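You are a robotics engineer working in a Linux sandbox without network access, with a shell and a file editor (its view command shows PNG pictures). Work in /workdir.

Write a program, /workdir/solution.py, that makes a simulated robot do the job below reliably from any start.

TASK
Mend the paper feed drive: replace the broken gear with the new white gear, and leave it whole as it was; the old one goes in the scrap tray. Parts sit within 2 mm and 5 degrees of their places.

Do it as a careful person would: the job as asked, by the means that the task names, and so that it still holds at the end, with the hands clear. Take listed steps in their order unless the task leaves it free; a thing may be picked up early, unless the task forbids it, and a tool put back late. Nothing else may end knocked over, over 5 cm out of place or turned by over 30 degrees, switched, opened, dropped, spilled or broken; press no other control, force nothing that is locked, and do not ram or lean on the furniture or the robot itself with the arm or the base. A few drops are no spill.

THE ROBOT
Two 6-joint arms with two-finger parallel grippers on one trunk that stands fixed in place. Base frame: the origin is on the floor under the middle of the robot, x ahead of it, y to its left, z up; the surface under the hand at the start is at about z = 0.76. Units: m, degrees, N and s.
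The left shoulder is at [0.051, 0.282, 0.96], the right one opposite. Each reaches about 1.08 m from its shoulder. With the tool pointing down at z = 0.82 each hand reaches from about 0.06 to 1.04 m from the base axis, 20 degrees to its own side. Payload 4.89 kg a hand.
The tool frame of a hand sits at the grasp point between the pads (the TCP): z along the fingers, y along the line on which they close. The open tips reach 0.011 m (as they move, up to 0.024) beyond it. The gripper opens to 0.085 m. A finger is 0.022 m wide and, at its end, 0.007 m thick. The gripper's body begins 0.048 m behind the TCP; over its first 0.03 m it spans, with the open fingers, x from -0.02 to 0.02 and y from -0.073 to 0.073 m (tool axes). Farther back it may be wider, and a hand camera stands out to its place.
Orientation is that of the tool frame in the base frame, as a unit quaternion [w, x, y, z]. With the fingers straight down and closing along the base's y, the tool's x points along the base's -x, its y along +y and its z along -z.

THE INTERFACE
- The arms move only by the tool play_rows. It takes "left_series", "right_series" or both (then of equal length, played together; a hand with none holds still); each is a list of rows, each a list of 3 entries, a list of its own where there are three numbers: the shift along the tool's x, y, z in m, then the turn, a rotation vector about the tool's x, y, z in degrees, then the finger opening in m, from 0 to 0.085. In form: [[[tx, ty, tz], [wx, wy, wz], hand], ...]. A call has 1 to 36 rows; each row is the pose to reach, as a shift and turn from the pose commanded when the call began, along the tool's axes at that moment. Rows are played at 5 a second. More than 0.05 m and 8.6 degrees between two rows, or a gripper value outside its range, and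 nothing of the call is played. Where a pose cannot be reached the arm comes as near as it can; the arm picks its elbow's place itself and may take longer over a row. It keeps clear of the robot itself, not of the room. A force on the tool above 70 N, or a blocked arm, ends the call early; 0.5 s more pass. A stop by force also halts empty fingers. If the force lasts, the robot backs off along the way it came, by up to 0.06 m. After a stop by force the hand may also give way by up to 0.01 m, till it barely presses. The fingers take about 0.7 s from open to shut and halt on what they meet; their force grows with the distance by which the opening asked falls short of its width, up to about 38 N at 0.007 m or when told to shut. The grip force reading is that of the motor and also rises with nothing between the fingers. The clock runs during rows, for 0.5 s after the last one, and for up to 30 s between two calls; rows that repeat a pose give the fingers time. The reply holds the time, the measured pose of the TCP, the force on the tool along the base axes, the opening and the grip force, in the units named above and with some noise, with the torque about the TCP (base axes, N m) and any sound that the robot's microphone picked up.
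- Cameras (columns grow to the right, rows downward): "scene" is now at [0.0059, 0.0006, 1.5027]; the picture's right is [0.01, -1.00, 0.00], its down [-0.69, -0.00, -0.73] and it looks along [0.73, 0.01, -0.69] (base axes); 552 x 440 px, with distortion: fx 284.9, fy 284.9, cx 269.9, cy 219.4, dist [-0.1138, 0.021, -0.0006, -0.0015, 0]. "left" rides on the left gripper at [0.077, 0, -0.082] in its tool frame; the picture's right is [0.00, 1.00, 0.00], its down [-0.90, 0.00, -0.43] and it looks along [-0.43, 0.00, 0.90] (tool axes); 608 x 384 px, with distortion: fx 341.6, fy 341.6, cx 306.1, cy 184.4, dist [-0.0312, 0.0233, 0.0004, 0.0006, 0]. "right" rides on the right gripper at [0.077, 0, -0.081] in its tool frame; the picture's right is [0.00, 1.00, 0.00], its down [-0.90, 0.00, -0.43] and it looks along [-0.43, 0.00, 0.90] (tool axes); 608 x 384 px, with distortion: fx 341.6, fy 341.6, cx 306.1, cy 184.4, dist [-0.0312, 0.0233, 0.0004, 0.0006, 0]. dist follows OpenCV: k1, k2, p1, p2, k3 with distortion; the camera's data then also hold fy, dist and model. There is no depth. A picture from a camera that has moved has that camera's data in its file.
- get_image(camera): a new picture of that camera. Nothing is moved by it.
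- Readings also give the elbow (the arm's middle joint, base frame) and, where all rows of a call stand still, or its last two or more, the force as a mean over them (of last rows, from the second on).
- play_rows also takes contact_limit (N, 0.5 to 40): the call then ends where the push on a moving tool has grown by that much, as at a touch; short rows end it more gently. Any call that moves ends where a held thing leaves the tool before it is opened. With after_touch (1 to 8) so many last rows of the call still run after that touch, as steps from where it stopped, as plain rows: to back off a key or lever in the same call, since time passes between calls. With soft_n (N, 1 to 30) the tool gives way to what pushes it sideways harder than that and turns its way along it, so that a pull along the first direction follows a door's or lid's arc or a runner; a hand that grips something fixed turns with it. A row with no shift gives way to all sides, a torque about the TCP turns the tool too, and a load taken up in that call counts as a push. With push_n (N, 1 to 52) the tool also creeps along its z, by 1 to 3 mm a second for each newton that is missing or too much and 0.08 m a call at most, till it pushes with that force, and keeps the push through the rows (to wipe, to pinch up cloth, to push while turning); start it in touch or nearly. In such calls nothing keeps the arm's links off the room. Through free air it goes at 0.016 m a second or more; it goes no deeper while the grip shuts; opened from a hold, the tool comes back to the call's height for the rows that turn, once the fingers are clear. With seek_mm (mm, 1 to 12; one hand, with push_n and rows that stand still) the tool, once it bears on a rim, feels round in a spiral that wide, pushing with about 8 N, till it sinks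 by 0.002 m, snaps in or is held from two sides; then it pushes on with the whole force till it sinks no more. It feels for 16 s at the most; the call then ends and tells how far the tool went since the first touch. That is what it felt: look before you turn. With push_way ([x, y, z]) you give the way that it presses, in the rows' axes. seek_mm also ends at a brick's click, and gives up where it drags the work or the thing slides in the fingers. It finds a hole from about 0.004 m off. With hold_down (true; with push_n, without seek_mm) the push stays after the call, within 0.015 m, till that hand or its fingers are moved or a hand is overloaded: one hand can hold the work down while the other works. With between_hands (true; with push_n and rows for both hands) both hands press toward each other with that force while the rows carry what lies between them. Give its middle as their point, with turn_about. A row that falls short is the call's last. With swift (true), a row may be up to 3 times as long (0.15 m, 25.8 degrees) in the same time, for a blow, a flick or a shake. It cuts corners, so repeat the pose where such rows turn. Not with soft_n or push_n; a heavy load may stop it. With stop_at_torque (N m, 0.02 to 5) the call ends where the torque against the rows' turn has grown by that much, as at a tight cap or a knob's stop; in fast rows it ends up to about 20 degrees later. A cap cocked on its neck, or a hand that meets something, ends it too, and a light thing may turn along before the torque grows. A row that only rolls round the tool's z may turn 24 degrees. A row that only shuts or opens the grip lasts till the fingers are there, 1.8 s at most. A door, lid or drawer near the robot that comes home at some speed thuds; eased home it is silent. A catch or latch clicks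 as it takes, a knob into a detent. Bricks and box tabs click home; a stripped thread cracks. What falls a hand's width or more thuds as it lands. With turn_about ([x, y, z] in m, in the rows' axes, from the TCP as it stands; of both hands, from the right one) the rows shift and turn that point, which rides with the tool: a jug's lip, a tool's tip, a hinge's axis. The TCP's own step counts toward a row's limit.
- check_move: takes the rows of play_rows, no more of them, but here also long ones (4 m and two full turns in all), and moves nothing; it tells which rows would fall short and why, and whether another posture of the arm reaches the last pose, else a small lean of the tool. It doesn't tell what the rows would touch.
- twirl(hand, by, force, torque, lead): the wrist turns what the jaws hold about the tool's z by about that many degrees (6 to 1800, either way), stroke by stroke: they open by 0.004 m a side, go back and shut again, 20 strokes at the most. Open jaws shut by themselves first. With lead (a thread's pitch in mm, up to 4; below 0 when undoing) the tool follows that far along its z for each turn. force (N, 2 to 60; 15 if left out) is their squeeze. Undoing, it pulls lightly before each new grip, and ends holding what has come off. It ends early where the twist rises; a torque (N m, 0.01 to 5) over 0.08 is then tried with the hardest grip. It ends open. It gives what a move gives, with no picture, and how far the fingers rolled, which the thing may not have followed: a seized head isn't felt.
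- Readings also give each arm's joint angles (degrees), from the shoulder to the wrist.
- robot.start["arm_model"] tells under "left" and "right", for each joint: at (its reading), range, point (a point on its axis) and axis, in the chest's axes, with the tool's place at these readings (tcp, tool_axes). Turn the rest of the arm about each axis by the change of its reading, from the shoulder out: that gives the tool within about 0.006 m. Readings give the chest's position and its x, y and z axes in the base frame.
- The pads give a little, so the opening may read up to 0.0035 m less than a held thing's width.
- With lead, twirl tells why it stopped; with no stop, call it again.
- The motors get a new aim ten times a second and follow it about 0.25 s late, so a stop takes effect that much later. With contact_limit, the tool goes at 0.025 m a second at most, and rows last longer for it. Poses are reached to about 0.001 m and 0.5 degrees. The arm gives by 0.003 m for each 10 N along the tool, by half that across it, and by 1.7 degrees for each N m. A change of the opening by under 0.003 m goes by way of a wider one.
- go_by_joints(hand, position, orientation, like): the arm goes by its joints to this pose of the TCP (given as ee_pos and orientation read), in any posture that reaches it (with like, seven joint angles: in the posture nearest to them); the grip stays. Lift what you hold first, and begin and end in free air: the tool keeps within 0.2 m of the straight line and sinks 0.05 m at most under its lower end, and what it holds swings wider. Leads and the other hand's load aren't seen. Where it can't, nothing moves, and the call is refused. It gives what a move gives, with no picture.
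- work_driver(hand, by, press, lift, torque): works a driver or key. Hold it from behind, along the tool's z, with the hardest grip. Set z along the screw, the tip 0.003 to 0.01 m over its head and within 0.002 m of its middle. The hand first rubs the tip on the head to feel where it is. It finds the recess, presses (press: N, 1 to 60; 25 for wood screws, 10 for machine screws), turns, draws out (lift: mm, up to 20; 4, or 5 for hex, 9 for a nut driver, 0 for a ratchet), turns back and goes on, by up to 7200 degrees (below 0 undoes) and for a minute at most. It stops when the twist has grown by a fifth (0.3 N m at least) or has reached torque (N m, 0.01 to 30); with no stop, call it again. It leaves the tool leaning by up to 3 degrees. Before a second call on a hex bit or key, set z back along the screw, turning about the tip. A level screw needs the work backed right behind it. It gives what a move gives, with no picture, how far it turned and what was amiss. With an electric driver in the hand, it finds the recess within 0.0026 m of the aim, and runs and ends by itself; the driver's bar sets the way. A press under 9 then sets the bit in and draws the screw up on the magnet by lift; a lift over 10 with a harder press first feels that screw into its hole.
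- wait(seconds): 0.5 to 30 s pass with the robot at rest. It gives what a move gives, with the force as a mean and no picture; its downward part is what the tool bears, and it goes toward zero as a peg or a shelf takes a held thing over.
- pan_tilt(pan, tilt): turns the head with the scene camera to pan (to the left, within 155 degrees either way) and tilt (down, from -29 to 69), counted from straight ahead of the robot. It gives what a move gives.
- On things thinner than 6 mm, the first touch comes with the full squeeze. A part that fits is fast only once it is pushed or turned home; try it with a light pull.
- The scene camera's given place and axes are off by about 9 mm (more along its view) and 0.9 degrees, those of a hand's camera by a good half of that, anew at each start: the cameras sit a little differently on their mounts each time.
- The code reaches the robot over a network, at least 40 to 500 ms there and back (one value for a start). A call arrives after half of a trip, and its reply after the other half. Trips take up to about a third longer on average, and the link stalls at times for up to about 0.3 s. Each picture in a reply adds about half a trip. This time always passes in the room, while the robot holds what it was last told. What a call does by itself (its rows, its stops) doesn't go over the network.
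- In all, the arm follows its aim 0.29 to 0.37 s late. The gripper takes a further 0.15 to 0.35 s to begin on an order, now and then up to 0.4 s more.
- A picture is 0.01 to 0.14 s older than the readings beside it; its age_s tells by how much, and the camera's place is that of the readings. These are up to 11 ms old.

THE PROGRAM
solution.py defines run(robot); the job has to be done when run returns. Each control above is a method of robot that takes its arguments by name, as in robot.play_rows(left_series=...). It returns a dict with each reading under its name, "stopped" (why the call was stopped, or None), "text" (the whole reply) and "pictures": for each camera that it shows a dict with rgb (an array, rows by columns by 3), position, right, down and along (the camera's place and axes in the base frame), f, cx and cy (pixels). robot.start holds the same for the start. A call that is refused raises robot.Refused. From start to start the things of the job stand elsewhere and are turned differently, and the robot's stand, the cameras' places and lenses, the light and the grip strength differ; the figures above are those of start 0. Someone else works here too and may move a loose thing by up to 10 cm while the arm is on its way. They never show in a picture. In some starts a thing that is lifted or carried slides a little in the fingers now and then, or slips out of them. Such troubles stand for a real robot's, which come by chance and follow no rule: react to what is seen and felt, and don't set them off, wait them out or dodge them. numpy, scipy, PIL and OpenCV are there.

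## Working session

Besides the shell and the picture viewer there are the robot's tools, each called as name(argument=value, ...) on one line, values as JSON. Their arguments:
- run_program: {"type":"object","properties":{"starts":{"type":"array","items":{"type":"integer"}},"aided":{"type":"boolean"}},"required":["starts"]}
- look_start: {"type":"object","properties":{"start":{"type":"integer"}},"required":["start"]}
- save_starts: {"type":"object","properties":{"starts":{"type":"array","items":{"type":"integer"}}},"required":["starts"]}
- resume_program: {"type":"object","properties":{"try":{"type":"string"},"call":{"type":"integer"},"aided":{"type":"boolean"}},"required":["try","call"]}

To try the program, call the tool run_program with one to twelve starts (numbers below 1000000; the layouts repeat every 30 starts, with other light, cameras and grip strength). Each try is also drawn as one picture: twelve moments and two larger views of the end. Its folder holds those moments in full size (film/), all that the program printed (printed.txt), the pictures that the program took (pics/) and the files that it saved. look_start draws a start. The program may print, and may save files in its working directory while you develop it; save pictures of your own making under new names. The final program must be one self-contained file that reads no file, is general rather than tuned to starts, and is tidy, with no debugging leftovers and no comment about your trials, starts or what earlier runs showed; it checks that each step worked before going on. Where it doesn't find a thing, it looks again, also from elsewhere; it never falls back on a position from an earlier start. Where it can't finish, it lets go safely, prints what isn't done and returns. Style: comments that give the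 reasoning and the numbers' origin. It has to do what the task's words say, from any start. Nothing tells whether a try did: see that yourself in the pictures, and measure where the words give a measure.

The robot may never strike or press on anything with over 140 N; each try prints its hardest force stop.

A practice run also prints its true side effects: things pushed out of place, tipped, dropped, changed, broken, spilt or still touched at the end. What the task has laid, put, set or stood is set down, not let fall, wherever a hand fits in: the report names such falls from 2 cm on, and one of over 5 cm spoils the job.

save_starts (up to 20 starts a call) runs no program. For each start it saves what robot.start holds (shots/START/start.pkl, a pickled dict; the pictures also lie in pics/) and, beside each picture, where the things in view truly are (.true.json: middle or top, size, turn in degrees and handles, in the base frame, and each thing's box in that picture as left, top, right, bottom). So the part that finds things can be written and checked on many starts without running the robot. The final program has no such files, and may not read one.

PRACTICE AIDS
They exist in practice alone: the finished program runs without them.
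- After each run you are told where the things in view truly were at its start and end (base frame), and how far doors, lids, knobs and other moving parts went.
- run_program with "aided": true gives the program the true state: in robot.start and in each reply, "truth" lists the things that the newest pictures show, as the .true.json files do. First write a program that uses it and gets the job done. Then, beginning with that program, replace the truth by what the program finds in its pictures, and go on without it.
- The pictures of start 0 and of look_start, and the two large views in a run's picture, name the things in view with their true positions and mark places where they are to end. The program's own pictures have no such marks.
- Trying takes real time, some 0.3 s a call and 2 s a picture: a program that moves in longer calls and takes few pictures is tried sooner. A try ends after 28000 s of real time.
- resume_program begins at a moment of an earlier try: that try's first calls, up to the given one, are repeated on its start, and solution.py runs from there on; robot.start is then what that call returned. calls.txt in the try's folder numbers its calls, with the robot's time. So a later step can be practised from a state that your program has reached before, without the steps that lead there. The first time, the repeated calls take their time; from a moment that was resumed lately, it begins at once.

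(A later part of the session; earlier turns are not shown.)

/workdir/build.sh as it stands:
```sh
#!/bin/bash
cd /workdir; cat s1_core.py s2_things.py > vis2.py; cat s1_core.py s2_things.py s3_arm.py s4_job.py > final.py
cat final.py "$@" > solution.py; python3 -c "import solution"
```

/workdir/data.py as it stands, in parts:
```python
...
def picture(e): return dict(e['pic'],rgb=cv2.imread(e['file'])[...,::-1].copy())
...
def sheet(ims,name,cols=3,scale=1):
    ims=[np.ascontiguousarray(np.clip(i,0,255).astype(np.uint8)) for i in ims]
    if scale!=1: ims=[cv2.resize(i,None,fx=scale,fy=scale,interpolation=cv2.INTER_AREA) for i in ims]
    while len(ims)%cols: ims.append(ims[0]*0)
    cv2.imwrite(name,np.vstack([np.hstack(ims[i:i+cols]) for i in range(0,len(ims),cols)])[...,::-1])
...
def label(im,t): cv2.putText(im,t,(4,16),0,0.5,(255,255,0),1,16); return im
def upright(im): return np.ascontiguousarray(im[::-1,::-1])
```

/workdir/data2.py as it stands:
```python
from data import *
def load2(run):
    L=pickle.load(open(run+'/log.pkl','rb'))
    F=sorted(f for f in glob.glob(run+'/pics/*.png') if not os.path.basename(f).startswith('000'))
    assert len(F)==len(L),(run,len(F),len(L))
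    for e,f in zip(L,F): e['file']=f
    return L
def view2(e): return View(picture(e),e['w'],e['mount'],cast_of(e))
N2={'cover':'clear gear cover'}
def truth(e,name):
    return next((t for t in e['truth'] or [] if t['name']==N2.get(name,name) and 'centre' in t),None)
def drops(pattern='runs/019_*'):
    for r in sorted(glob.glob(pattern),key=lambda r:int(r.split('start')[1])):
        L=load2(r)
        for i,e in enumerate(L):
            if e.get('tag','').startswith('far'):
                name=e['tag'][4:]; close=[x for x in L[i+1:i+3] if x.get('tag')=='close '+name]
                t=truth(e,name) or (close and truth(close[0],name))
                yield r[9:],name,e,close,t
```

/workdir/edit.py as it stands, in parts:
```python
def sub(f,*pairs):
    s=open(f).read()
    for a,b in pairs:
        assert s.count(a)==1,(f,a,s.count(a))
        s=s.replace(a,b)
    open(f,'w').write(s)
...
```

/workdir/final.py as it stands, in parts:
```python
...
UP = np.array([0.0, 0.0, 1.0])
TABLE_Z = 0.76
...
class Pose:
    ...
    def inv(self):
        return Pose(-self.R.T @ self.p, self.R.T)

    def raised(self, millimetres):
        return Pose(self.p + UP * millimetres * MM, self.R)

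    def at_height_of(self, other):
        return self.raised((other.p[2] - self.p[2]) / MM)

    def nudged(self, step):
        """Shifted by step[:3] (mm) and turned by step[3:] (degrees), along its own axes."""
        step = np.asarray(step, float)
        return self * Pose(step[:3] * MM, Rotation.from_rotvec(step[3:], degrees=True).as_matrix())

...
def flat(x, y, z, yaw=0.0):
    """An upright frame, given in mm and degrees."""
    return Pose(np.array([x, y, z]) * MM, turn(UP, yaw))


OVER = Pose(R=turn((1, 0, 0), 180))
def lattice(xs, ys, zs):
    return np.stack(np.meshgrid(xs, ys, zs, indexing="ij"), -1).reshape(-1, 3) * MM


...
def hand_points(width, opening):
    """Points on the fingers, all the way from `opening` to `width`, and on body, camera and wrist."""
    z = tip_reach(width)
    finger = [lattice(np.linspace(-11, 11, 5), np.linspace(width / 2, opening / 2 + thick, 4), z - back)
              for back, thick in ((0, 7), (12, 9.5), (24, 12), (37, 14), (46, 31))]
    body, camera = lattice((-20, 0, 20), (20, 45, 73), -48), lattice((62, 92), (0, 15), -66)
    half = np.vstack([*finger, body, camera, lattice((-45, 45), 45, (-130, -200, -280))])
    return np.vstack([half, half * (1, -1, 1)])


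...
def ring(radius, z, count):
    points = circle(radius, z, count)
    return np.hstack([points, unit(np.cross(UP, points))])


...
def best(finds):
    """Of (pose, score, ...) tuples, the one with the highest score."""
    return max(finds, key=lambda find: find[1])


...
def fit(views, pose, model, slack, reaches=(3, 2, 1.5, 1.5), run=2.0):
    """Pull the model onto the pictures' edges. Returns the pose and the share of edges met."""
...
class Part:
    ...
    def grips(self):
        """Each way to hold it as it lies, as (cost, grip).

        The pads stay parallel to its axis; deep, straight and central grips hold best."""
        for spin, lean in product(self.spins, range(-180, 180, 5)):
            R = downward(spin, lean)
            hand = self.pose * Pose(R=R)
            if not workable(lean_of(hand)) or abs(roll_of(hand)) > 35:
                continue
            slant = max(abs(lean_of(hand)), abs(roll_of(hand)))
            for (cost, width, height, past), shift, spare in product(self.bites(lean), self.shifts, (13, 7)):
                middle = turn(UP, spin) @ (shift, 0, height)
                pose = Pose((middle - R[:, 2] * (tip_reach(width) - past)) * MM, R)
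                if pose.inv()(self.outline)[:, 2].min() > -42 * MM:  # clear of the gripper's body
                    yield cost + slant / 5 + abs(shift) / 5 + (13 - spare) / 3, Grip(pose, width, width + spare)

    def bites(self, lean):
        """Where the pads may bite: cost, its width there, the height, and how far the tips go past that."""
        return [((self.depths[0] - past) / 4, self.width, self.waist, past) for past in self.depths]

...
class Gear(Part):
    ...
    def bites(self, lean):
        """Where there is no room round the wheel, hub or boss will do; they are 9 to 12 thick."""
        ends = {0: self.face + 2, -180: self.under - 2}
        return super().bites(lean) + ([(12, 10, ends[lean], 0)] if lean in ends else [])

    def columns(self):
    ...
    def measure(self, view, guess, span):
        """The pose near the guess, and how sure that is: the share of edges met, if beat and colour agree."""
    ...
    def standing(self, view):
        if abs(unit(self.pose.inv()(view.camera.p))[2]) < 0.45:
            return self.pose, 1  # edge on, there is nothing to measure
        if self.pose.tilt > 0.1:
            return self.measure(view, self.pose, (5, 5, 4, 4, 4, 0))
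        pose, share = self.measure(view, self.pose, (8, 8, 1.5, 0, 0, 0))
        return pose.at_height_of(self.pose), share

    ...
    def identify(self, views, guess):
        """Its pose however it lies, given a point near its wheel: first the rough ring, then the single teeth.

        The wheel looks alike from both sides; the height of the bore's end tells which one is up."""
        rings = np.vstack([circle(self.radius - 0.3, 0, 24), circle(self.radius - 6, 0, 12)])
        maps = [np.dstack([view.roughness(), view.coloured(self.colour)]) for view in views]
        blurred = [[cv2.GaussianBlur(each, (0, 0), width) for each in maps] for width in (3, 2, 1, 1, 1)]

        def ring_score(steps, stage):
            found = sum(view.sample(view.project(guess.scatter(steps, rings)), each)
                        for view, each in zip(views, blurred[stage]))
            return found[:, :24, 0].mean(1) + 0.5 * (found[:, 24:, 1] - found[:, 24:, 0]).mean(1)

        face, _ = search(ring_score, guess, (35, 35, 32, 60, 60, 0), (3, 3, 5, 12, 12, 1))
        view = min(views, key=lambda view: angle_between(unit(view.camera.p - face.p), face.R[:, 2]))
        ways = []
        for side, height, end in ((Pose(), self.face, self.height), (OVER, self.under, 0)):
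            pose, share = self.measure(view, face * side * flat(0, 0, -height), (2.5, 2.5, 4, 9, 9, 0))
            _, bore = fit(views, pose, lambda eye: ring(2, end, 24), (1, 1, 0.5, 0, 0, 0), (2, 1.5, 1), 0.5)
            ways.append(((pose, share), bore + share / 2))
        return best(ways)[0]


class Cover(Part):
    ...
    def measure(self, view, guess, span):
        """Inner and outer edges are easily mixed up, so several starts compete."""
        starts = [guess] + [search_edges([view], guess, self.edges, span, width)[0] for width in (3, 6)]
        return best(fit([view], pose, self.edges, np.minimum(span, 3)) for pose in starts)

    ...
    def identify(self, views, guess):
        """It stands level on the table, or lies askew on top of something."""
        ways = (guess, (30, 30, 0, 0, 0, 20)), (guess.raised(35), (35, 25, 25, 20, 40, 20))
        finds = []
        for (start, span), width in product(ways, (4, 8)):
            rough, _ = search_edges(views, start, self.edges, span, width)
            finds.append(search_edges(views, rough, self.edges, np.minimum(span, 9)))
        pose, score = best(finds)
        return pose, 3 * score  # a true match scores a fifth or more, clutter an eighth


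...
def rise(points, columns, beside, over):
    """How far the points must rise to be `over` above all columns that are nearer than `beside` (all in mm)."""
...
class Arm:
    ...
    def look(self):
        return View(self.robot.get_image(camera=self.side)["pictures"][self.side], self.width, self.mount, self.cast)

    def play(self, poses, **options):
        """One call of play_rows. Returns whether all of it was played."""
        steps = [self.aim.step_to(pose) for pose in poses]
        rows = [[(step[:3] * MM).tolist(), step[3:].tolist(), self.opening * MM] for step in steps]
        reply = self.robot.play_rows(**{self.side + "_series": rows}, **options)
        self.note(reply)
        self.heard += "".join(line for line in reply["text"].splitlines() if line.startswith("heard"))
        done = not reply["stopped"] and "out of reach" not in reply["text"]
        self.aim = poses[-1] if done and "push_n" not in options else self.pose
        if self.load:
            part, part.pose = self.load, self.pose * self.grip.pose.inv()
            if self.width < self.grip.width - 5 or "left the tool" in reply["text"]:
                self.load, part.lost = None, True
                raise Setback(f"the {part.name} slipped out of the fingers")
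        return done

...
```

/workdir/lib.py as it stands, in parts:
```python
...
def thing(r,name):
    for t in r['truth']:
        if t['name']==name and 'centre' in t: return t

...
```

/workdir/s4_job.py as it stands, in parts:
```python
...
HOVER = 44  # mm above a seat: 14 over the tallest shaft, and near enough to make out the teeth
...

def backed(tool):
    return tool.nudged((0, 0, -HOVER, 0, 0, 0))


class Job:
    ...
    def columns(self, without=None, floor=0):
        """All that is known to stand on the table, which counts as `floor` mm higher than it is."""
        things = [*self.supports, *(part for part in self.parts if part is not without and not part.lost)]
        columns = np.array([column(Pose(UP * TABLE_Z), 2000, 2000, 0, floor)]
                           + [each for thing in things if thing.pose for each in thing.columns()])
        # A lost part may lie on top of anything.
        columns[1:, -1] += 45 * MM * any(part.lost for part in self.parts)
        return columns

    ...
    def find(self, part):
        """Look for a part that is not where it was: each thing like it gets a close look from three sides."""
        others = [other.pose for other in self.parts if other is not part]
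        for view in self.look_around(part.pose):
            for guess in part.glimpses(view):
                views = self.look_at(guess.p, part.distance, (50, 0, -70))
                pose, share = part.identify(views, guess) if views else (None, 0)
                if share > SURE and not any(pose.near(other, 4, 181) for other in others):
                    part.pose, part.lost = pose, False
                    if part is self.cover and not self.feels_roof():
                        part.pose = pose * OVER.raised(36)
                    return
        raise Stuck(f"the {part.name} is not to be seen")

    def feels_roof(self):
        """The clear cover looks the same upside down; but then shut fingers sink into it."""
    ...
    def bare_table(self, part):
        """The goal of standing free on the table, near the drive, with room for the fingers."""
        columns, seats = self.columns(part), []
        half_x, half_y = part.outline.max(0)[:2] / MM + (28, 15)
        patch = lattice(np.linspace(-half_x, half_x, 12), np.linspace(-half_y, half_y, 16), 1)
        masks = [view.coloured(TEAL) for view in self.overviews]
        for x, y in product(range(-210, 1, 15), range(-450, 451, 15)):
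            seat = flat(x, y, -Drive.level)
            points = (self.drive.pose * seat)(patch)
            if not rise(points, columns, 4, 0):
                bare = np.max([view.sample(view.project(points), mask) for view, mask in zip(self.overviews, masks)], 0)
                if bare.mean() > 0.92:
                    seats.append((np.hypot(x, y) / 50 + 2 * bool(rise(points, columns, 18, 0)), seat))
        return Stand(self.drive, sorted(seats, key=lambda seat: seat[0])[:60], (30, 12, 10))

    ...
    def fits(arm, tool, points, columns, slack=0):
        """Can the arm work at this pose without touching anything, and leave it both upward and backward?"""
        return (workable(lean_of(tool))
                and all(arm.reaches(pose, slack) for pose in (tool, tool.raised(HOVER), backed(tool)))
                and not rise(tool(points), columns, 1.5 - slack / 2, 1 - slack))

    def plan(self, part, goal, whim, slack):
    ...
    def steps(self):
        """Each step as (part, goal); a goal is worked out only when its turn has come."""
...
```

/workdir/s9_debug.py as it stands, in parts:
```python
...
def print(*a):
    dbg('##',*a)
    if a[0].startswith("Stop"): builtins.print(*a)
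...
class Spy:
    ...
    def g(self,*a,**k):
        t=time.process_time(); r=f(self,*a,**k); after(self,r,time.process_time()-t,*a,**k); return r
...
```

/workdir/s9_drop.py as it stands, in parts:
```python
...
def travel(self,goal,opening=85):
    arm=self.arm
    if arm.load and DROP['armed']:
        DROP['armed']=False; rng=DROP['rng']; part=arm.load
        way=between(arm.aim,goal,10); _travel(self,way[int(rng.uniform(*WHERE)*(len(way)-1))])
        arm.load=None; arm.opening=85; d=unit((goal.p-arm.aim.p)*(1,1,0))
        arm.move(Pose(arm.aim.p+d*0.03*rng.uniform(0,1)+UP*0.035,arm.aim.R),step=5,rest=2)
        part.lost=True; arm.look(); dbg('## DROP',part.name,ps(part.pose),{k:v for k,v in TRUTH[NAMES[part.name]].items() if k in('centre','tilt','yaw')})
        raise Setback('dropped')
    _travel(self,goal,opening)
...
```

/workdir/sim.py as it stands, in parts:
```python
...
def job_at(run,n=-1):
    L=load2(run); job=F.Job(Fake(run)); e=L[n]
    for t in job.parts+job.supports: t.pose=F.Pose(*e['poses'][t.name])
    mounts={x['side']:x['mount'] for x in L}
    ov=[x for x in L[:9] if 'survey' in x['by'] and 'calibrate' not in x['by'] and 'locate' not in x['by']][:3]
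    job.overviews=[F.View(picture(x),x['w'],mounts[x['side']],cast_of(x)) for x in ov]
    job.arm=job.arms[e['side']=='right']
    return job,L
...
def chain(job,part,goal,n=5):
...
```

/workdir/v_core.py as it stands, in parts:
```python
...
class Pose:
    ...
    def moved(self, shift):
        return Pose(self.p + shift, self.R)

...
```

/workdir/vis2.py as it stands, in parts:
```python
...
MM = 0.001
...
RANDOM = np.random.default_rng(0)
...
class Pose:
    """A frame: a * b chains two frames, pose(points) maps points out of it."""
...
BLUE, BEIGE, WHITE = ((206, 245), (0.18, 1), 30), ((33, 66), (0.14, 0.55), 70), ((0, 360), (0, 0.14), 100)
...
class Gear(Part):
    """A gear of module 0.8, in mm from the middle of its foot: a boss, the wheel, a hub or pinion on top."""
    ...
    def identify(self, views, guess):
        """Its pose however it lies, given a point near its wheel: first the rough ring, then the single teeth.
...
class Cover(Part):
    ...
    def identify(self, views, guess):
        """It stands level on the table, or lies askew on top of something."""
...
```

```bash
cd /workdir && awk '/pic 21 standing/{p=3} /pic 26 standing/{p=3} p>0{print; p--}' runs/025_start71/debug.txt | cut -c1-200; echo; awk '/pic 31 identify/{p=36} p>0{print; p--}' runs/025_start77/debug.txt | cut -c1-200; echo; grep "standing blue" runs/025_start75/debug.txt runs/025_start70/debug.txt| cut -c1-200 | tail -n 18
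```

```text
  pic 21 standing blue gear [739.9 160.5 787.1] yaw -0.1 tilt 178.4 share 1.00 step [0.0 0.0 0.0 0.0 0.0 0.0] err [-0.7 -0.5 -0.4] true tilt 178 yaw 198.0 0.0s
    60 r take bring t117 11 [722.9 161.0 790.6] h-0 e [-4.5  0.4  6.8] F [ 0.4 -0.5  1.6] w57.1 stopped in row 11 (right hand): the force on the tool changed by as mu
    61 r spread take t118 3 [723.1 161.0 790.7] h-0 e [0.2 0.0 0.1] F [-0.1 -0.2  1.9] w57.1
  pic 26 standing blue gear [739.7 160.7 787.1] yaw -0.0 tilt 178.6 share 1.00 step [0.0 0.0 0.0 0.0 0.0 0.0] err [-0.9 -0.3 -0.4] true tilt 178 yaw 198.0 0.0s
    74 r take bring t145 11 [723.9 160.1 790.3] h0 e [-3.3 -0.6  6.5] F [-0.3 -0.9  1.3] w57.2 stopped in row 11 (right hand): the force on the tool changed by as mu
    75 r spread take t146 3 [723.9 160.2 790.4] h-0 e [0.0 0.1 0.1] F [-1.5 -1.1  1.9] w57.2

  pic 31 identify cover [706.5 -32.9 760.0] yaw -4.5 tilt 1.4 share 0.70 step [-88.8  -1.1 -69.9  -0.7  -1.1  -5.3] err [0.1 0.3 0.0] true tilt 180 yaw -5.0 11.9s
    109 r travel travel t242 5 [706.1 -32.8 854.5] h70 e [ 0.1 -0.2  0.5] F [ 0.0  0.3 -0.4] w0.1
    110 r feels_roof find t248 24 [705.1 -32.4 810.0] h70 e [-0.9  0.2 -0.0] F [0.7 0.1 0.6] w0.1
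    111 r feels_roof find t250 7 [706.2 -33.0 854.6] h70 e [ 0.2 -0.4  0.6] F [-0.2  0.1  0.1] w0.1
PLAN cover none 0.1s
PLAN cover right h86 Stand lean19 roll-1 rho-160 [0.0 5.3 7.4] w54/67 0.1s
    112 r travel travel t253 8 [700.8 -52.0 831.0] h85 e [-2.6  0.4  0.9] F [ 0.4 -0.6  0.0] w67.5
  pic 32 standing cover [706.4 -33.7 796.7] yaw -4.6 tilt 179.1 share 0.71 step [ 0.7  1.2 -0.6 -0.3 -1.0  0.1] err [ 0.4 -1.0  0.7] true tilt 180 yaw -5.0 0.4s
    114 r take bring t256 11 [705.4 -39.1 789.3] h85 e [-0.6  0.0 -0.0] F [-0.3 -0.6  0.4] w67.5
    115 r spread take t258 3 [705.5 -39.2 789.6] h85 e [-0.5 -0.1  0.3] F [0.0 0.2 2.1] w54.2
    116 r take bring t260 5 [705.3 -38.2 800.5] h85 e [-0.7  0.9 -0.8] F [-0.7 -0.9 -0.6] w54.2
    117 r take bring t262 6 [705.6 -39.4 833.2] h85 e [-0.4 -0.3 -0.1] F [-0.5 -0.2 -0.5] w54.2
    118 r travel travel t267 17 [ 706.0 -110.7  868.9] h91 e [-0.5  0.3 -0.5] F [ 0.8 -0.4 -0.4] w54.2
  pic 33 held cover [ 706.6 -103.7  865.1] yaw 0.4 tilt 89.9 share 0.50 step [ 0.7  1.5  0.1 -0.2 -0.4 -0.6] err [0.7 0.3 3.1] true tilt 91 yaw -10.0 0.4s
    120 r lower put t271 13 [ 705.6 -111.2  830.4] h91 e [-0.9 -0.2  0.0] F [ 0.3  0.7 -0.6] w54.2
    121 r lower put t273 14 [ 706.8 -110.7  827.2] h91 e [ 0.3  0.3 15.8] F [-0.5  0.0  0.0] w54.2 stopped in row 5 (right hand): the force on the tool changed by as muc
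    122 r spread let_go t274 3 [ 706.8 -110.7  827.2] h91 e [0.0 0.0 0.0] F [0.6 0.5 0.0] w67.1
    123 r let_go put t277 8 [705.3 -70.1 841.5] h91 e [-0.9 -0.8 -0.7] F [-0.5 -0.4  0.2] w67.1
  pic 34 placed cover [ 707.2 -103.1  822.0] yaw 1.0 tilt 88.7 share 0.70 step [ 0.5  0.2 -0.4 -1.2  0.2 -0.5] err [ 0.5 -0.1  2.4] true tilt 90 yaw 180.0 0.3s
PLAN cover none 0.2s
PLAN cover right h91 Stand lean19 roll1 rho-70 [ 0.0 24.0 25.3] w54/67 0.1s
    125 r travel travel t282 18 [ 706.6 -140.1  887.9] h91 e [-1.9  1.8 -0.3] F [-0.9 -0.2 -1.1] w67.1
  pic 35 standing cover [ 707.4 -103.0  820.4] yaw 1.1 tilt 90.2 share 0.90 step [ 0.2 -1.6 -0.2  1.5  0.1  0.7] err [0.8 0.0 0.3] true tilt 90 yaw 180.0 0.4s
    127 r take bring t286 11 [ 707.4 -127.7  844.0] h91 e [-0.4  0.6 -0.3] F [-0.3 -0.5 -0.6] w67.1
    128 r spread take t288 3 [ 707.4 -127.8  844.1] h91 e [-0.4  0.5 -0.2] F [-0.3 -0.7  0.0] w62.0
    129 r spread take t290 3 [ 707.4 -127.8  844.1] h91 e [-0.4  0.5 -0.2] F [0.1 0.1 0.1] w67.0
    130 r take bring t292 7 [ 707.3 -144.5  884.8] h91 e [-0.6 -1.0 -0.8] F [-0.2 -0.7  0.3] w67.0
## Going on from a fresh look: the fingers did not get round the cover.
    131 r travel travel t297 18 [ 629.0 -103.6 1002.8] h-0 e [-0.4 -0.6 -0.1] F [ 0.4 -0.5 -0.8] w84.8
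  pic 36 glimpses cover [[746.0, -39.0, 760.0], [708.0, -121.0, 760.0]] [0.707, -0.121, 0.82] 1.1s
    133 r travel travel t301 12 [739.3 -33.5 877.8] h-50 e [-0.6 -1.0 -0.2] F [-0.4  0.6  0.1] w84.8
    135 r travel travel t305 12 [735.7 -40.1 857.4] h-0 e [-0.9 -0.6 -1.1] F [-0.4 -0.4  0.3] w84.8
    137 r travel travel t309 15 [742.4 -49.1 896.1] h70 e [-0.2 -1.1 -0.9] F [-0.3  0.6  0.1] w84.8
  pic 39 identify cover [771.1 -41.6 793.5] yaw 39.1 tilt 44.2 share 0.23 step [ 64.8 -27.4 -60.0 -66.9  51.3 -10.8] err [ 76.6  77.8 -13.6] true tilt 90 yaw 180.0 11.9s
    139 r travel travel t326 22 [ 701.2 -114.7  858.9] h-50 e [-0.7 -0.7  0.4] F [-0.4 -0.2 -0.2] w84.8 heard: thud
    141 r travel travel t330 12 [ 698.3 -122.0  858.2] h-0 e [-0.4 -1.0 -0.3] F [-0.1 -0.4 -1.1] w84.8

runs/025_start75/debug.txt:  pic 64 standing blue gear [664.9 109.2 766.6] yaw -4.5 tilt 39.3 share 0.00 step [-0.7 -3.7  0.5 -1.4 -0.1  0.0] err [-1.1 -1.8  3.1] true tilt 38 yaw -34.0 0.3s
runs/025_start75/debug.txt:  pic 69 standing blue gear [665.6 109.2 766.9] yaw -4.3 tilt 38.8 share 0.61 step [-0.9 -4.2  2.0 -1.3 -0.5  0.0] err [-0.6 -1.8  3.4] true tilt 38 yaw -34.0 0.2s
runs/025_start70/debug.txt:  pic 15 standing blue gear [740.1 -11.2 803.0] yaw -0.2 tilt 0.0 share 0.79 step [ 0.2  0.6 -0.0  0.0  0.0 -0.0] err [0.1 0.8 0.5] true tilt 0 yaw 0.0 0.2s
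runs/025_start70/debug.txt:  pic 24 standing blue gear [730.5 203.7 766.0] yaw 7.0 tilt 0.0 share 0.86 step [ 0.0 -0.1  0.0  0.0  0.0 -0.0] err [0.5 0.7 0.5] true tilt 0 yaw 8.0 0.2s
runs/025_start70/debug.txt:  pic 30 standing blue gear [679.3  33.2 787.7] yaw -1.9 tilt 150.8 share 0.92 step [ 0.3 -0.1 -0.2 -0.2 -0.4  0.0] err [-0.4  1.1  0.9] true tilt 150 yaw -48.0 0.2s
runs/025_start70/debug.txt:  pic 33 standing blue gear [634.7 126.3 787.4] yaw 90.1 tilt 179.7 share 1.00 step [0.0 0.0 0.0 0.0 0.0 0.0] err [-0.3  0.4  0.9] true tilt 180 yaw 36.0 0.0s
runs/025_start70/debug.txt:  pic 41 standing blue gear [ 721.4 -291.9  765.7] yaw -4.1 tilt 40.6 share 0.00 step [-2.5 -4.0  0.9 -3.3  0.2 -0.0] err [-1.6 -1.7  2.0] true tilt 38 yaw 59.0 0.2s
runs/025_start70/debug.txt:  pic 46 standing blue gear [ 721.5 -292.5  767.4] yaw -4.8 tilt 40.6 share 0.00 step [-2.4 -5.3  1.3 -3.4  0.2 -0.0] err [-1.5 -2.3  3.6] true tilt 38 yaw 59.0 0.3s
runs/025_start70/debug.txt:  pic 51 standing blue gear [ 722.4 -290.6  766.0] yaw -5.3 tilt 38.2 share 0.00 step [-1.4 -3.1  1.8 -0.7  0.7 -0.0] err [-0.4 -0.9  2.7] true tilt 38 yaw 59.0 0.2s
runs/025_start70/debug.txt:  pic 56 standing blue gear [ 719.8 -292.5  763.7] yaw -9.5 tilt 45.0 share 0.00 step [-3.3 -3.5 -1.7 -5.3  6.8 -0.3] err [-1.6 -2.1 -0.8] true tilt 38 yaw 59.0 0.2s
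runs/025_start70/debug.txt:  pic 61 standing blue gear [ 722.0 -290.1  766.0] yaw -5.4 tilt 38.8 share 0.00 step [-2.1 -3.0  2.2 -1.1  1.2 -0.0] err [-0.7 -0.3  2.6] true tilt 38 yaw 59.0 0.2s
runs/025_start70/debug.txt:  pic 66 standing blue gear [ 721.9 -291.1  767.1] yaw -6.2 tilt 39.0 share 0.00 step [-2.0 -4.0  1.7 -1.2  1.4 -0.0] err [-0.8 -1.3  3.6] true tilt 38 yaw 59.0 0.2s
runs/025_start70/debug.txt:  pic 71 standing blue gear [ 721.8 -291.3  767.4] yaw -5.7 tilt 38.9 share 0.00 step [-1.9 -4.4  1.9 -1.1  0.8 -0.0] err [-1.0 -1.5  4.0] true tilt 38 yaw 59.0 0.2s
runs/025_start70/debug.txt:  pic 76 standing blue gear [ 722.7 -291.9  766.0] yaw -3.5 tilt 38.7 share 0.00 step [-0.8 -4.1  0.8 -2.5 -2.7  0.1] err [-1.0 -1.8  2.5] true tilt 38 yaw 59.0 0.3s
runs/025_start70/debug.txt:  pic 81 standing blue gear [ 722.4 -289.9  765.5] yaw -5.0 tilt 37.6 share 0.00 step [-1.6 -2.3  2.0 -0.0  0.8 -0.0] err [-0.4 -0.4  2.2] true tilt 38 yaw 59.0 0.2s
runs/025_start70/debug.txt:  pic 86 standing blue gear [ 722.0 -290.7  766.7] yaw -5.5 tilt 38.6 share 0.00 step [-1.9 -3.4  1.8 -0.8  1.0 -0.0] err [-0.8 -0.9  3.3] true tilt 38 yaw 59.0 0.2s
runs/025_start70/debug.txt:  pic 91 standing blue gear [ 722.5 -289.9  764.9] yaw -5.6 tilt 38.8 share 0.00 step [-1.4 -2.0  1.3 -1.2  0.9 -0.0] err [-0.3 -0.1  1.4] true tilt 38 yaw 59.0 0.3s
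runs/025_start70/debug.txt:  pic 96 standing blue gear [ 721.9 -290.6  766.5] yaw -6.4 tilt 38.8 share 0.00 step [-2.2 -3.3  1.9 -0.7  1.6 -0.0] err [-0.7 -0.8  3.1] true tilt 38 yaw 59.0 0.3s
```

```bash
cd /workdir && python3 - <<'E'
from data2 import *
ims=[]
L=load2('runs/025_start73'); ims+=[label(upright(picture(L[i])['rgb']),'73 %d'%(i+1)) for i in (16,17,18)]
L=load2('runs/025_start77'); ims+=[label(upright(picture(L[i])['rgb']),'77 %d'%(i+1)) for i in (32,33,34)]
sheet(ims,'pics/z1.png',3)
E
```

```text
(no output)
```

View /workdir/pics/z1.png

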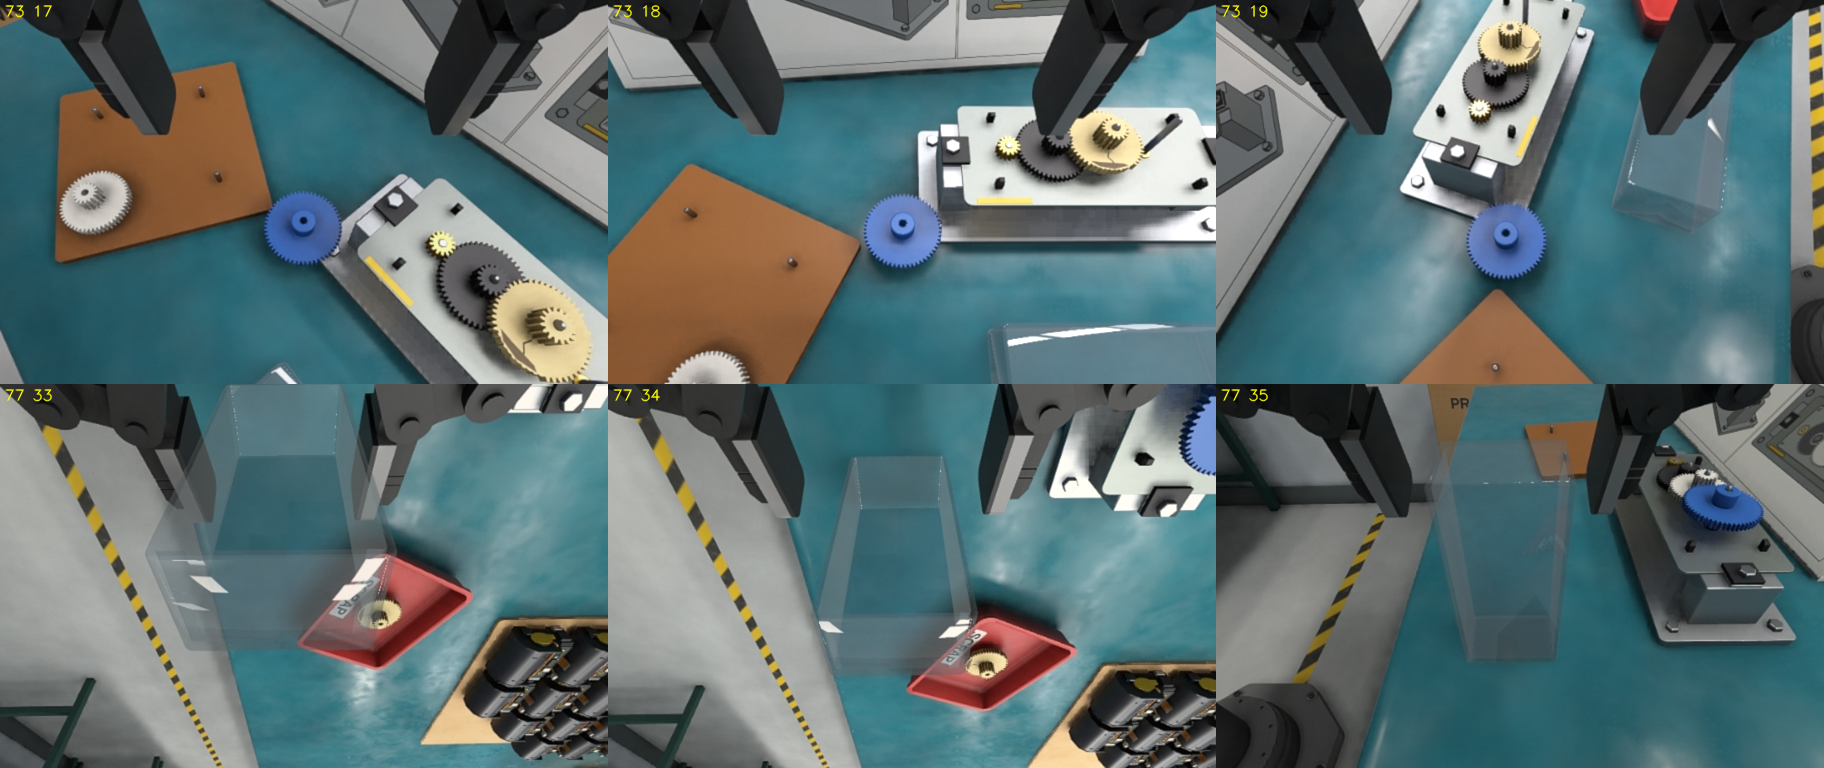

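```bash
cd /workdir && grep -A3 "pic 24 standing\|pic 23 standing" runs/025_start76/debug.txt | cut -c1-170 | head -8; cat > t_side.py <<'E'
from data2 import *
import time
P={g.name:g for g in (Gear("blue gear", BLUE, 56, 13.2, 18, 27),Gear("broken gear", BEIGE, 50, 6.8, 11.7, 22), Gear("white gear", WHITE, 50, 6.8, 11.7, 22))}
def cases():
    for r,name,e,close,t in drops():
        if close and t and name!='cover': yield r,name,close,truth(close[0],name) or t
    for r in sorted(glob.glob('runs/02[456789]_*')):
        L=load2(r); seen=set()
        for i,e in enumerate(L):
            if 'find' in e['by'] and e['after'] and 'look_around' not in e['by']:
                name=list(e['after'])[0]; t=truth(e,name)
                if name=='cover' or not t: continue
                close=[x for x in L[i-2:i+1] if 'find' in x['by'] and 'look_around' not in x['by']]
                key=tuple(np.round(t['centre'],2))
                if key in seen or np.linalg.norm((np.array(e['pic']['position'])-t['centre'])[:2])>0.2 or e['after'][name][2]<0.5: continue
                seen.add(key); yield r[5:],name,close,t
if __name__=='__main__':
  for r,name,close,t in cases():
    V=[view2(x) for x in close]; g=P[name]; c=np.array(t['centre'])
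    out=[]
    for k in range(3):
        p,share=g.identify(V,Pose(np.r_[c[:2]+RANDOM.normal(0,.006,2),0.795]))
        out.append('%3.0f %.2f %.1f%s'%(p.tilt,share,np.linalg.norm(p((0,0,g.height/2*MM))-c)/MM,' BAD' if abs(p.tilt-t['tilt'])>8 else ''))
    print(r.ljust(12),name[:5],len(V),'tilt %3d'%t['tilt'],out,flush=True)
E
python3 t_side.py
```

```text
  pic 24 standing blue gear [670.1 -98.7 787.1] yaw 89.6 tilt 179.7 share 1.00 step [0.0 0.0 0.0 0.0 0.0 0.0] err [  0.1  -0.7 -43.4] true tilt 177 yaw 13.0 0.0s
    70 r take bring t142 11 [ 673.2 -110.4  785.4] h104 e [-0.0  0.5  1.3] F [ 0.3 -0.4 -0.2] w57.0
    71 r spread take t145 3 [ 673.2 -110.4  785.3] h104 e [-0.0  0.5  1.2] F [-0.3 -0.6 -0.4] w44.2
    72 r take bring t147 5 [ 673.2 -109.2  796.7] h104 e [-0.0  1.7  0.6] F [ 0.3 -0.5  0.1] w44.2
start1       blue  2 tilt   0 ['  0 0.95 1.3', '  0 0.97 1.6', '  0 0.96 1.5']
start1       broke 2 tilt   0 ['  1 0.91 1.8', '  1 0.91 1.8', '  1 0.91 1.8']
start1       white 2 tilt  44 [' 44 0.86 1.2', ' 44 0.87 1.3', ' 44 0.86 1.2']
start2       blue  2 tilt  37 [' 36 0.76 0.8', ' 36 0.76 0.8', ' 36 0.78 0.8']
start3       blue  2 tilt   0 ['  0 0.90 1.2', '  0 0.90 1.2', '  0 0.89 1.1']
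start3       broke 2 tilt   3 ['  3 0.92 1.5', '  3 0.92 1.6', '  3 0.91 1.3']
start3       white 2 tilt 141 ['142 0.75 1.8', '142 0.75 1.0', ' 36 0.75 4.8 BAD']
start4       blue  2 tilt  54 [' 54 0.81 0.9', ' 54 0.79 1.7', ' 54 0.80 1.5']
start4       broke 2 tilt 142 ['142 0.92 0.6', '142 0.92 0.7', '142 0.92 0.3']
start4       white 2 tilt   0 ['  0 0.92 0.7', '  0 0.92 0.7', '  0 0.94 0.7']
start5       blue  2 tilt  37 [' 37 0.93 0.4', ' 37 0.94 0.4', ' 36 0.94 0.4']
start5       broke 2 tilt  53 [' 53 0.81 0.7', ' 53 0.80 0.8', ' 53 0.81 0.7']
start5       white 2 tilt  20 [' 20 0.92 0.5', ' 20 0.92 0.5', ' 20 0.92 0.6']
start6       blue  2 tilt   0 ['  0 0.91 1.0', '  0 0.90 1.0', '  0 0.91 0.9']
start6       broke 2 tilt  21 [' 21 0.91 0.6', ' 21 0.92 0.5', ' 21 0.93 0.8']
start6       white 2 tilt   0 ['  0 0.98 0.5', '  0 1.00 0.7', '  0 0.99 0.5']
start7       blue  2 tilt  37 [' 37 0.97 1.1', ' 37 0.96 1.3', ' 37 0.96 1.2']
start7       broke 2 tilt  39 [' 40 0.84 0.8', ' 40 0.85 0.9', ' 39 0.84 0.7']
start7       white 2 tilt   0 ['  0 1.00 0.6', '  0 1.00 0.6', '  0 1.00 0.6']
start8       blue  2 tilt 180 ['179 0.88 0.7', '179 0.88 0.7', '179 0.88 0.7']
start8       broke 2 tilt   0 ['  1 0.88 0.7', '  0 0.87 0.9', '  0 0.87 1.0']
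start8       white 2 tilt 180 ['180 1.00 0.7', '180 0.99 0.8', '180 1.00 0.7']
start9       blue  2 tilt 123 ['121 0.49 5.5', '123 0.66 1.4', '124 0.65 2.2']
start9       broke 2 tilt   2 ['  2 0.91 0.7', '  2 0.91 0.7', '  2 0.92 0.7']
start9       white 2 tilt 180 ['179 0.95 1.2', '179 0.95 1.2', '180 0.95 1.3']
start10      blue  2 tilt   0 ['  0 0.97 0.9', '  0 0.97 1.0', '  0 0.97 0.7']
start10      broke 2 tilt 180 ['179 0.93 0.5', '179 0.93 0.5', '179 0.92 0.6']
start10      white 2 tilt  27 [' 28 0.99 0.6', ' 28 0.98 0.5', ' 28 0.98 0.6']
024_start60  blue  3 tilt   0 ['  0 0.91 0.7', '  0 0.92 0.5', '  0 0.92 0.5']
024_start61  broke 3 tilt   2 ['  2 0.90 1.0', '  2 0.92 1.6', '  3 0.92 1.9']
024_start61  white 3 tilt 143 ['144 0.96 0.9', '144 0.96 0.9', '144 0.96 1.0']
024_start62  broke 3 tilt   2 ['  1 0.88 1.8', '  2 0.87 0.6', '  2 0.86 0.7']
024_start64  white 3 tilt 143 ['144 0.88 1.2', '144 0.90 0.7', '144 0.89 1.2']
024_start64  white 3 tilt   0 ['  0 0.99 1.2', '  1 0.98 1.5', '  1 0.98 0.9']
024_start64  blue  3 tilt   0 ['  0 0.97 0.8', '  0 0.97 0.8', '  0 0.97 0.8']
024_start64  blue  3 tilt  37 [' 37 0.90 0.3', ' 36 0.90 0.6', ' 36 0.90 0.7']
024_start65  broke 3 tilt  42 [' 43 0.73 2.8', ' 43 0.73 2.1', ' 43 0.75 2.3']
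024_start65  white 3 tilt   0 ['  1 0.88 1.4', '  0 0.90 1.5', '  1 0.88 1.7']
024_start66  white 3 tilt   0 ['  0 0.99 0.9', '  0 0.99 0.9', '  0 0.99 0.9']
024_start66  white 3 tilt   0 ['  0 0.98 1.0', '  1 0.98 1.1', '  0 0.98 1.4']
024_start66  blue  3 tilt 177 ['177 0.98 1.4', '177 0.98 1.4', '177 0.98 1.4']
024_start67  blue  3 tilt 180 ['179 0.88 0.5', '179 0.89 0.5', '180 0.90 0.9']
025_start68  blue  3 tilt   0 ['  0 0.94 0.6', '  0 0.95 0.1', '  0 0.95 0.2']
025_start68  white 3 tilt 143 ['144 0.85 0.9', '144 0.85 0.5', '144 0.85 0.4']
025_start68  white 3 tilt 180 ['180 0.96 1.0', '180 0.98 1.4', '180 0.97 0.5']
025_start69  white 3 tilt   4 ['  3 0.90 0.7', '  3 0.91 0.6', '  3 0.91 0.7']
025_start70  blue  3 tilt 150 ['150 0.80 1.2', '150 0.79 1.5', '150 0.80 1.3']
025_start70  blue  3 tilt  38 [' 37 0.81 1.4', ' 38 0.81 0.6', ' 37 0.82 1.1']
025_start71  blue  3 tilt 178 ['178 0.84 0.9', '179 0.84 1.1', '178 0.83 0.9']
025_start73  blue  3 tilt   0 ['  0 0.91 0.8', '  0 0.93 0.8', '  0 0.92 0.8']
025_start74  broke 3 tilt  34 [' 34 0.81 0.5', ' 34 0.81 1.1', ' 34 0.82 0.8']
025_start74  blue  3 tilt   3 ['  2 0.90 0.7', '  2 0.90 0.9', '  2 0.90 0.9']
025_start75  blue  3 tilt   2 ['  2 0.93 1.1', '  2 0.93 1.2', '  2 0.92 1.1']
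025_start75  white 3 tilt   0 ['  0 0.95 0.9', '  1 0.94 1.2', '  0 0.95 0.9']
025_start75  blue  3 tilt  38 [' 38 0.89 1.0', ' 38 0.89 1.1', ' 38 0.89 0.8']
025_start76  blue  3 tilt 180 ['180 0.91 1.2', '180 0.90 1.1', '180 0.91 1.0']
```

```bash
cd /workdir && cp final.py old/pre_p8.py && cat > p8.py <<'E'
from edit import *
sub('s1_core.py',
("""    body, camera = lattice((-20, 0, 20), (20, 45, 73), -48), lattice((62, 92), (0, 15), -66)
    half = np.vstack([*finger, body, camera, lattice((-45, 45), 45, (-130, -200, -280))])
""","""    body, camera = lattice((-20, 0, 20), (20, 45, 73), (-48, -78)), lattice((55, 80, 104), (7, 22), (-64, -88, -112))
    half = np.vstack([*finger, body, camera, lattice((-45, 45), (15, 45), range(-90, -301, -30))])
"""))
sub('s2_things.py',
("""                if pose.inv()(self.outline)[:, 2].min() > -42 * MM:  # clear of the gripper's body
""","""                x, _, z = pose.inv()(self.outline).T / MM
                if np.all(z > np.where(np.abs(x) < 22, -24, -42)):  # clear of the fingers' links and the body
"""),
("""they are 9 to 12 thick.\"\"\"
        ends = {0: self.face + 2, -180: self.under - 2}
        return super().bites(lean) + ([(12, 10, ends[lean], 0)] if lean in ends else [])
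""","""they are 12 and 9 thick.\"\"\"
        ends = {0: [(12, 12, self.face + 2, 0)], -180: [(12, 9, self.under - 2, 0)]}
        return super().bites(lean) + ends.get(lean, [])
"""),
("""[2]) < 0.45:
            return self.pose, 1  # edge on, there is nothing to measure
""","""[2]) < 0.6:
            return self.pose, 1  # so nearly edge on, the teeth hide each other
"""),
("""        for side, height, end in ((Pose(), self.face, self.height), (OVER, self.under, 0)):
            pose, share = self.measure(view, face * side * flat(0, 0, -height), (2.5, 2.5, 4, 9, 9, 0))
            _, bore = fit(views, pose, lambda eye: ring(2, end, 24), (1, 1, 0.5, 0, 0, 0), (2, 1.5, 1), 0.5)
            ways.append(((pose, share), bore + share / 2))
        return best(ways)[0]
""","""        for side, height, end in 2 * ((Pose(), self.face, self.height), (OVER, self.under, 0)):
            pose, share = self.measure(view, face * side * flat(0, 0, -height), (2.5, 2.5, 4, 9, 9, 0))
            _, bore = fit(views, pose, lambda eye: ring(2, end, 24), (1, 1, 0.5, 0, 0, 0), (2, 1.5, 1), 0.5)
            ways.append(((pose, share), bore + share / 2, pose * flat(0, 0, height) * side))
            face = best(ways)[2]
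        return best(ways)[0]
"""),
("""        \"\"\"It stands level on the table, or lies askew on top of something.\"\"\"
        ways = (guess, (30, 30, 0, 0, 0, 20)), (guess.raised(35), (35, 25, 25, 20, 40, 20))
""","""        \"\"\"It stands level on the table, lies askew on top of something, or has hardly moved.\"\"\"
        ways = (guess, (30, 30, 0, 0, 0, 20)), (guess.raised(35), (35, 25, 25, 20, 40, 20)), (self.pose, (9,) * 6)
"""))
sub('s3_arm.py',
("""                self.load, part.lost = None, True
""","""                self.load, part.lost, part.pose = None, True, part.pose.at_height_of(Pose(TABLE_Z * UP))
"""))
sub('s4_job.py',
("""        things = [*self.supports, *(part for part in self.parts if part is not without and not part.lost)]
""","""        things = [thing for thing in self.supports + self.parts if thing.pose and thing is not without]
"""),
("for thing in things if thing.pose for each","for thing in things for each"),
("""                and not rise(tool(points), columns, 1.5 - slack / 2, 1 - slack))
""","""                and not any(rise(backed(tool, way)(points), columns, 1.5 - slack / 2, 1 - slack) for way in (0, 22, 44)))
"""),
("""def backed(tool):
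    return tool.nudged((0, 0, -HOVER, 0, 0, 0))
""","""def backed(tool, way=HOVER):
    return tool.nudged((0, 0, -way, 0, 0, 0))
"""),
("""                    seats.append((np.hypot(x, y) / 50 + 2 * bool(rise(points, columns, 18, 0)), seat))
""","""                    cost = np.hypot(x, y) / 50 + 2 * bool(rise(points, columns, 18, 0))
                    seats.append((cost + 3 * self.arm.misses * RANDOM.random(), seat))
"""),
("""                    if part is self.cover and not self.feels_roof():
""","""                    if part is self.cover and pose.tilt < 60 and not self.feels_roof():
"""))
sub('s9_drop.py',("part.lost=True; arm.look();","part.lost=True; part.pose=part.pose.at_height_of(Pose(TABLE_Z*UP)); arm.look();"))
E
python3 p8.py && ./build.sh s9_debug.py s9_drop.py && cat > z9.py <<'E'
from sim import *
import sys
runs=sorted(glob.glob('runs/022_start3[5678]')+glob.glob('runs/022_start4[01256]')+glob.glob('runs/023_*')+glob.glob('runs/024_start6[35]')+glob.glob('runs/025_start7[7]'))
for run in runs[int(sys.argv[1])::2]:
    job,L=job_at(run,11); res=[]
    for part,goal in job.steps():
        ok,out=chain(job,part,goal); res+=out+([] if ok else ['FAIL'])
    print(run[5:],*res,flush=True)
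E
(python3 z9.py 0 > z8a.txt & python3 z9.py 1 > z8b.txt; wait); cat z8a.txt z8b.txt | sed -E 's/roll-?0 //g; s/rho-?[0-9]+ //g; s/rest 0 //g; s/ight|eft//g; s/w(54\/67|44\/57|39\/52) //g'
```

```text
022_start35 [r h90 lean0 0.5s] [r h90 lean0 0.7s] [r h90 lean0 0.6s] [r h87 lean0 0.6s] [r h87 lean0 0.7s] [r h90 lean0 0.5s]
022_start37 [r h89 lean-0 0.5s] [l h-90 lean0 1.2s] [l h-90 lean0 0.6s] [l h-93 lean0 0.6s] [l h-93 lean0 0.7s] [l h-90 lean0 0.5s]
022_start40 [r h90 lean-0 0.5s] [r h90 lean5 0.9s] [r h90 lean-0 0.6s] [r h97 lean0 0.6s] [r h97 lean5 0.7s] [r h90 lean-0 0.5s]
022_start42 [r h90 lean0 0.6s] [r h90 lean10 1.1s] [r h90 lean0 0.7s] [r h92 lean0 0.7s] [r h92 lean10 0.8s] [r h90 lean0 0.6s]
022_start46 [r h90 lean-0 0.6s] [r h90 lean10 1.2s] [r h90 lean-0 0.7s] [r h95 lean5 0.7s] [r h80 lean10 0.8s] [r h90 lean-0 0.5s]
023_start1 [r h90 lean0 0.6s] [l h-90 lean-0 2.6s] [l h-90 lean-0 0.6s] [l h-97 lean0 0.6s] [l h-97 lean0 0.7s] [l h-90 lean-0 0.5s]
023_start39 [r h90 lean-0 0.7s] [l h-90 lean0 2.5s] [l h-90 lean0 0.8s] [l h-89 lean0 0.7s] [l h-89 lean0 0.8s] [r h90 lean-0 0.6s]
023_start44 [r h90 lean-0 0.6s] [r h90 lean-0 0.8s] [r h90 lean-0 0.6s] [r h94 lean0 0.7s] [r h94 lean0 0.8s] [r h90 lean-0 0.6s]
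024_start65 [r h90 lean-0 0.5s] [r h90 lean-0 0.7s] [r h90 lean-0 0.7s] [r h87 lean0 0.7s] [r h87 lean0 0.8s] [r h90 lean-0 0.5s]
022_start36 [r h90 lean-0 0.5s] [l h-90 lean-0 1.8s] [l h-90 lean-0 0.6s] [l h-93 lean0 0.6s] [l h-93 lean0 0.7s] [l h-90 lean-0 0.5s]
022_start38 [r h90 lean0 0.5s] [l h-90 lean-0 2.3s] [l h-90 lean-0 0.6s] [l h-93 lean0 0.6s] [l h-93 lean0 0.7s] [l h-90 lean-0 0.5s]
022_start41 [r h90 lean0 0.5s] [r h90 lean20 2.1s] [r h90 lean0 0.6s] [r h72 lean5 0.7s] [r h87 lean20 1.0s] [r h90 lean0 0.6s]
022_start45 [r h90 lean-0 0.6s] [r h90 lean-0 0.8s] [r h90 lean-0 0.6s] [r h88 lean0 0.6s] [r h88 lean0 0.7s] [r h90 lean-0 0.5s]
023_start0 [r h90 lean-0 0.5s] [r h90 lean-0 0.7s] [r h90 lean-0 0.6s] [r h94 lean0 0.7s] [r h94 lean0 0.7s] [r h90 lean-0 0.5s]
023_start2 [r h90 lean0 0.5s] [r h90 lean15 1.7s] [r h90 lean-0 0.7s] [r h87 lean5 0.7s] [r h87 lean15 1.0s] [r h90 lean-0 0.6s]
023_start43 [r h90 lean-0 0.6s] [l h-90 lean0 1.3s] [l h-90 lean0 0.6s] [l h-85 lean0 0.7s] [l h-85 lean0 0.8s] [l h-90 lean0 0.5s]
024_start63 [r h90 lean0 0.6s] [l h-90 lean0 2.0s] [l h-90 lean0 0.7s] [l h-90 lean0 0.7s] [l h-90 lean0 0.8s] [l h-90 lean0 0.6s]
025_start77 [r h91 lean-0 0.6s] [r h91 lean5 1.1s] [r h91 lean-0 0.7s] [r h98 lean0 0.8s] [r h83 lean5 0.8s] [r h91 lean-0 0.6s]
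```

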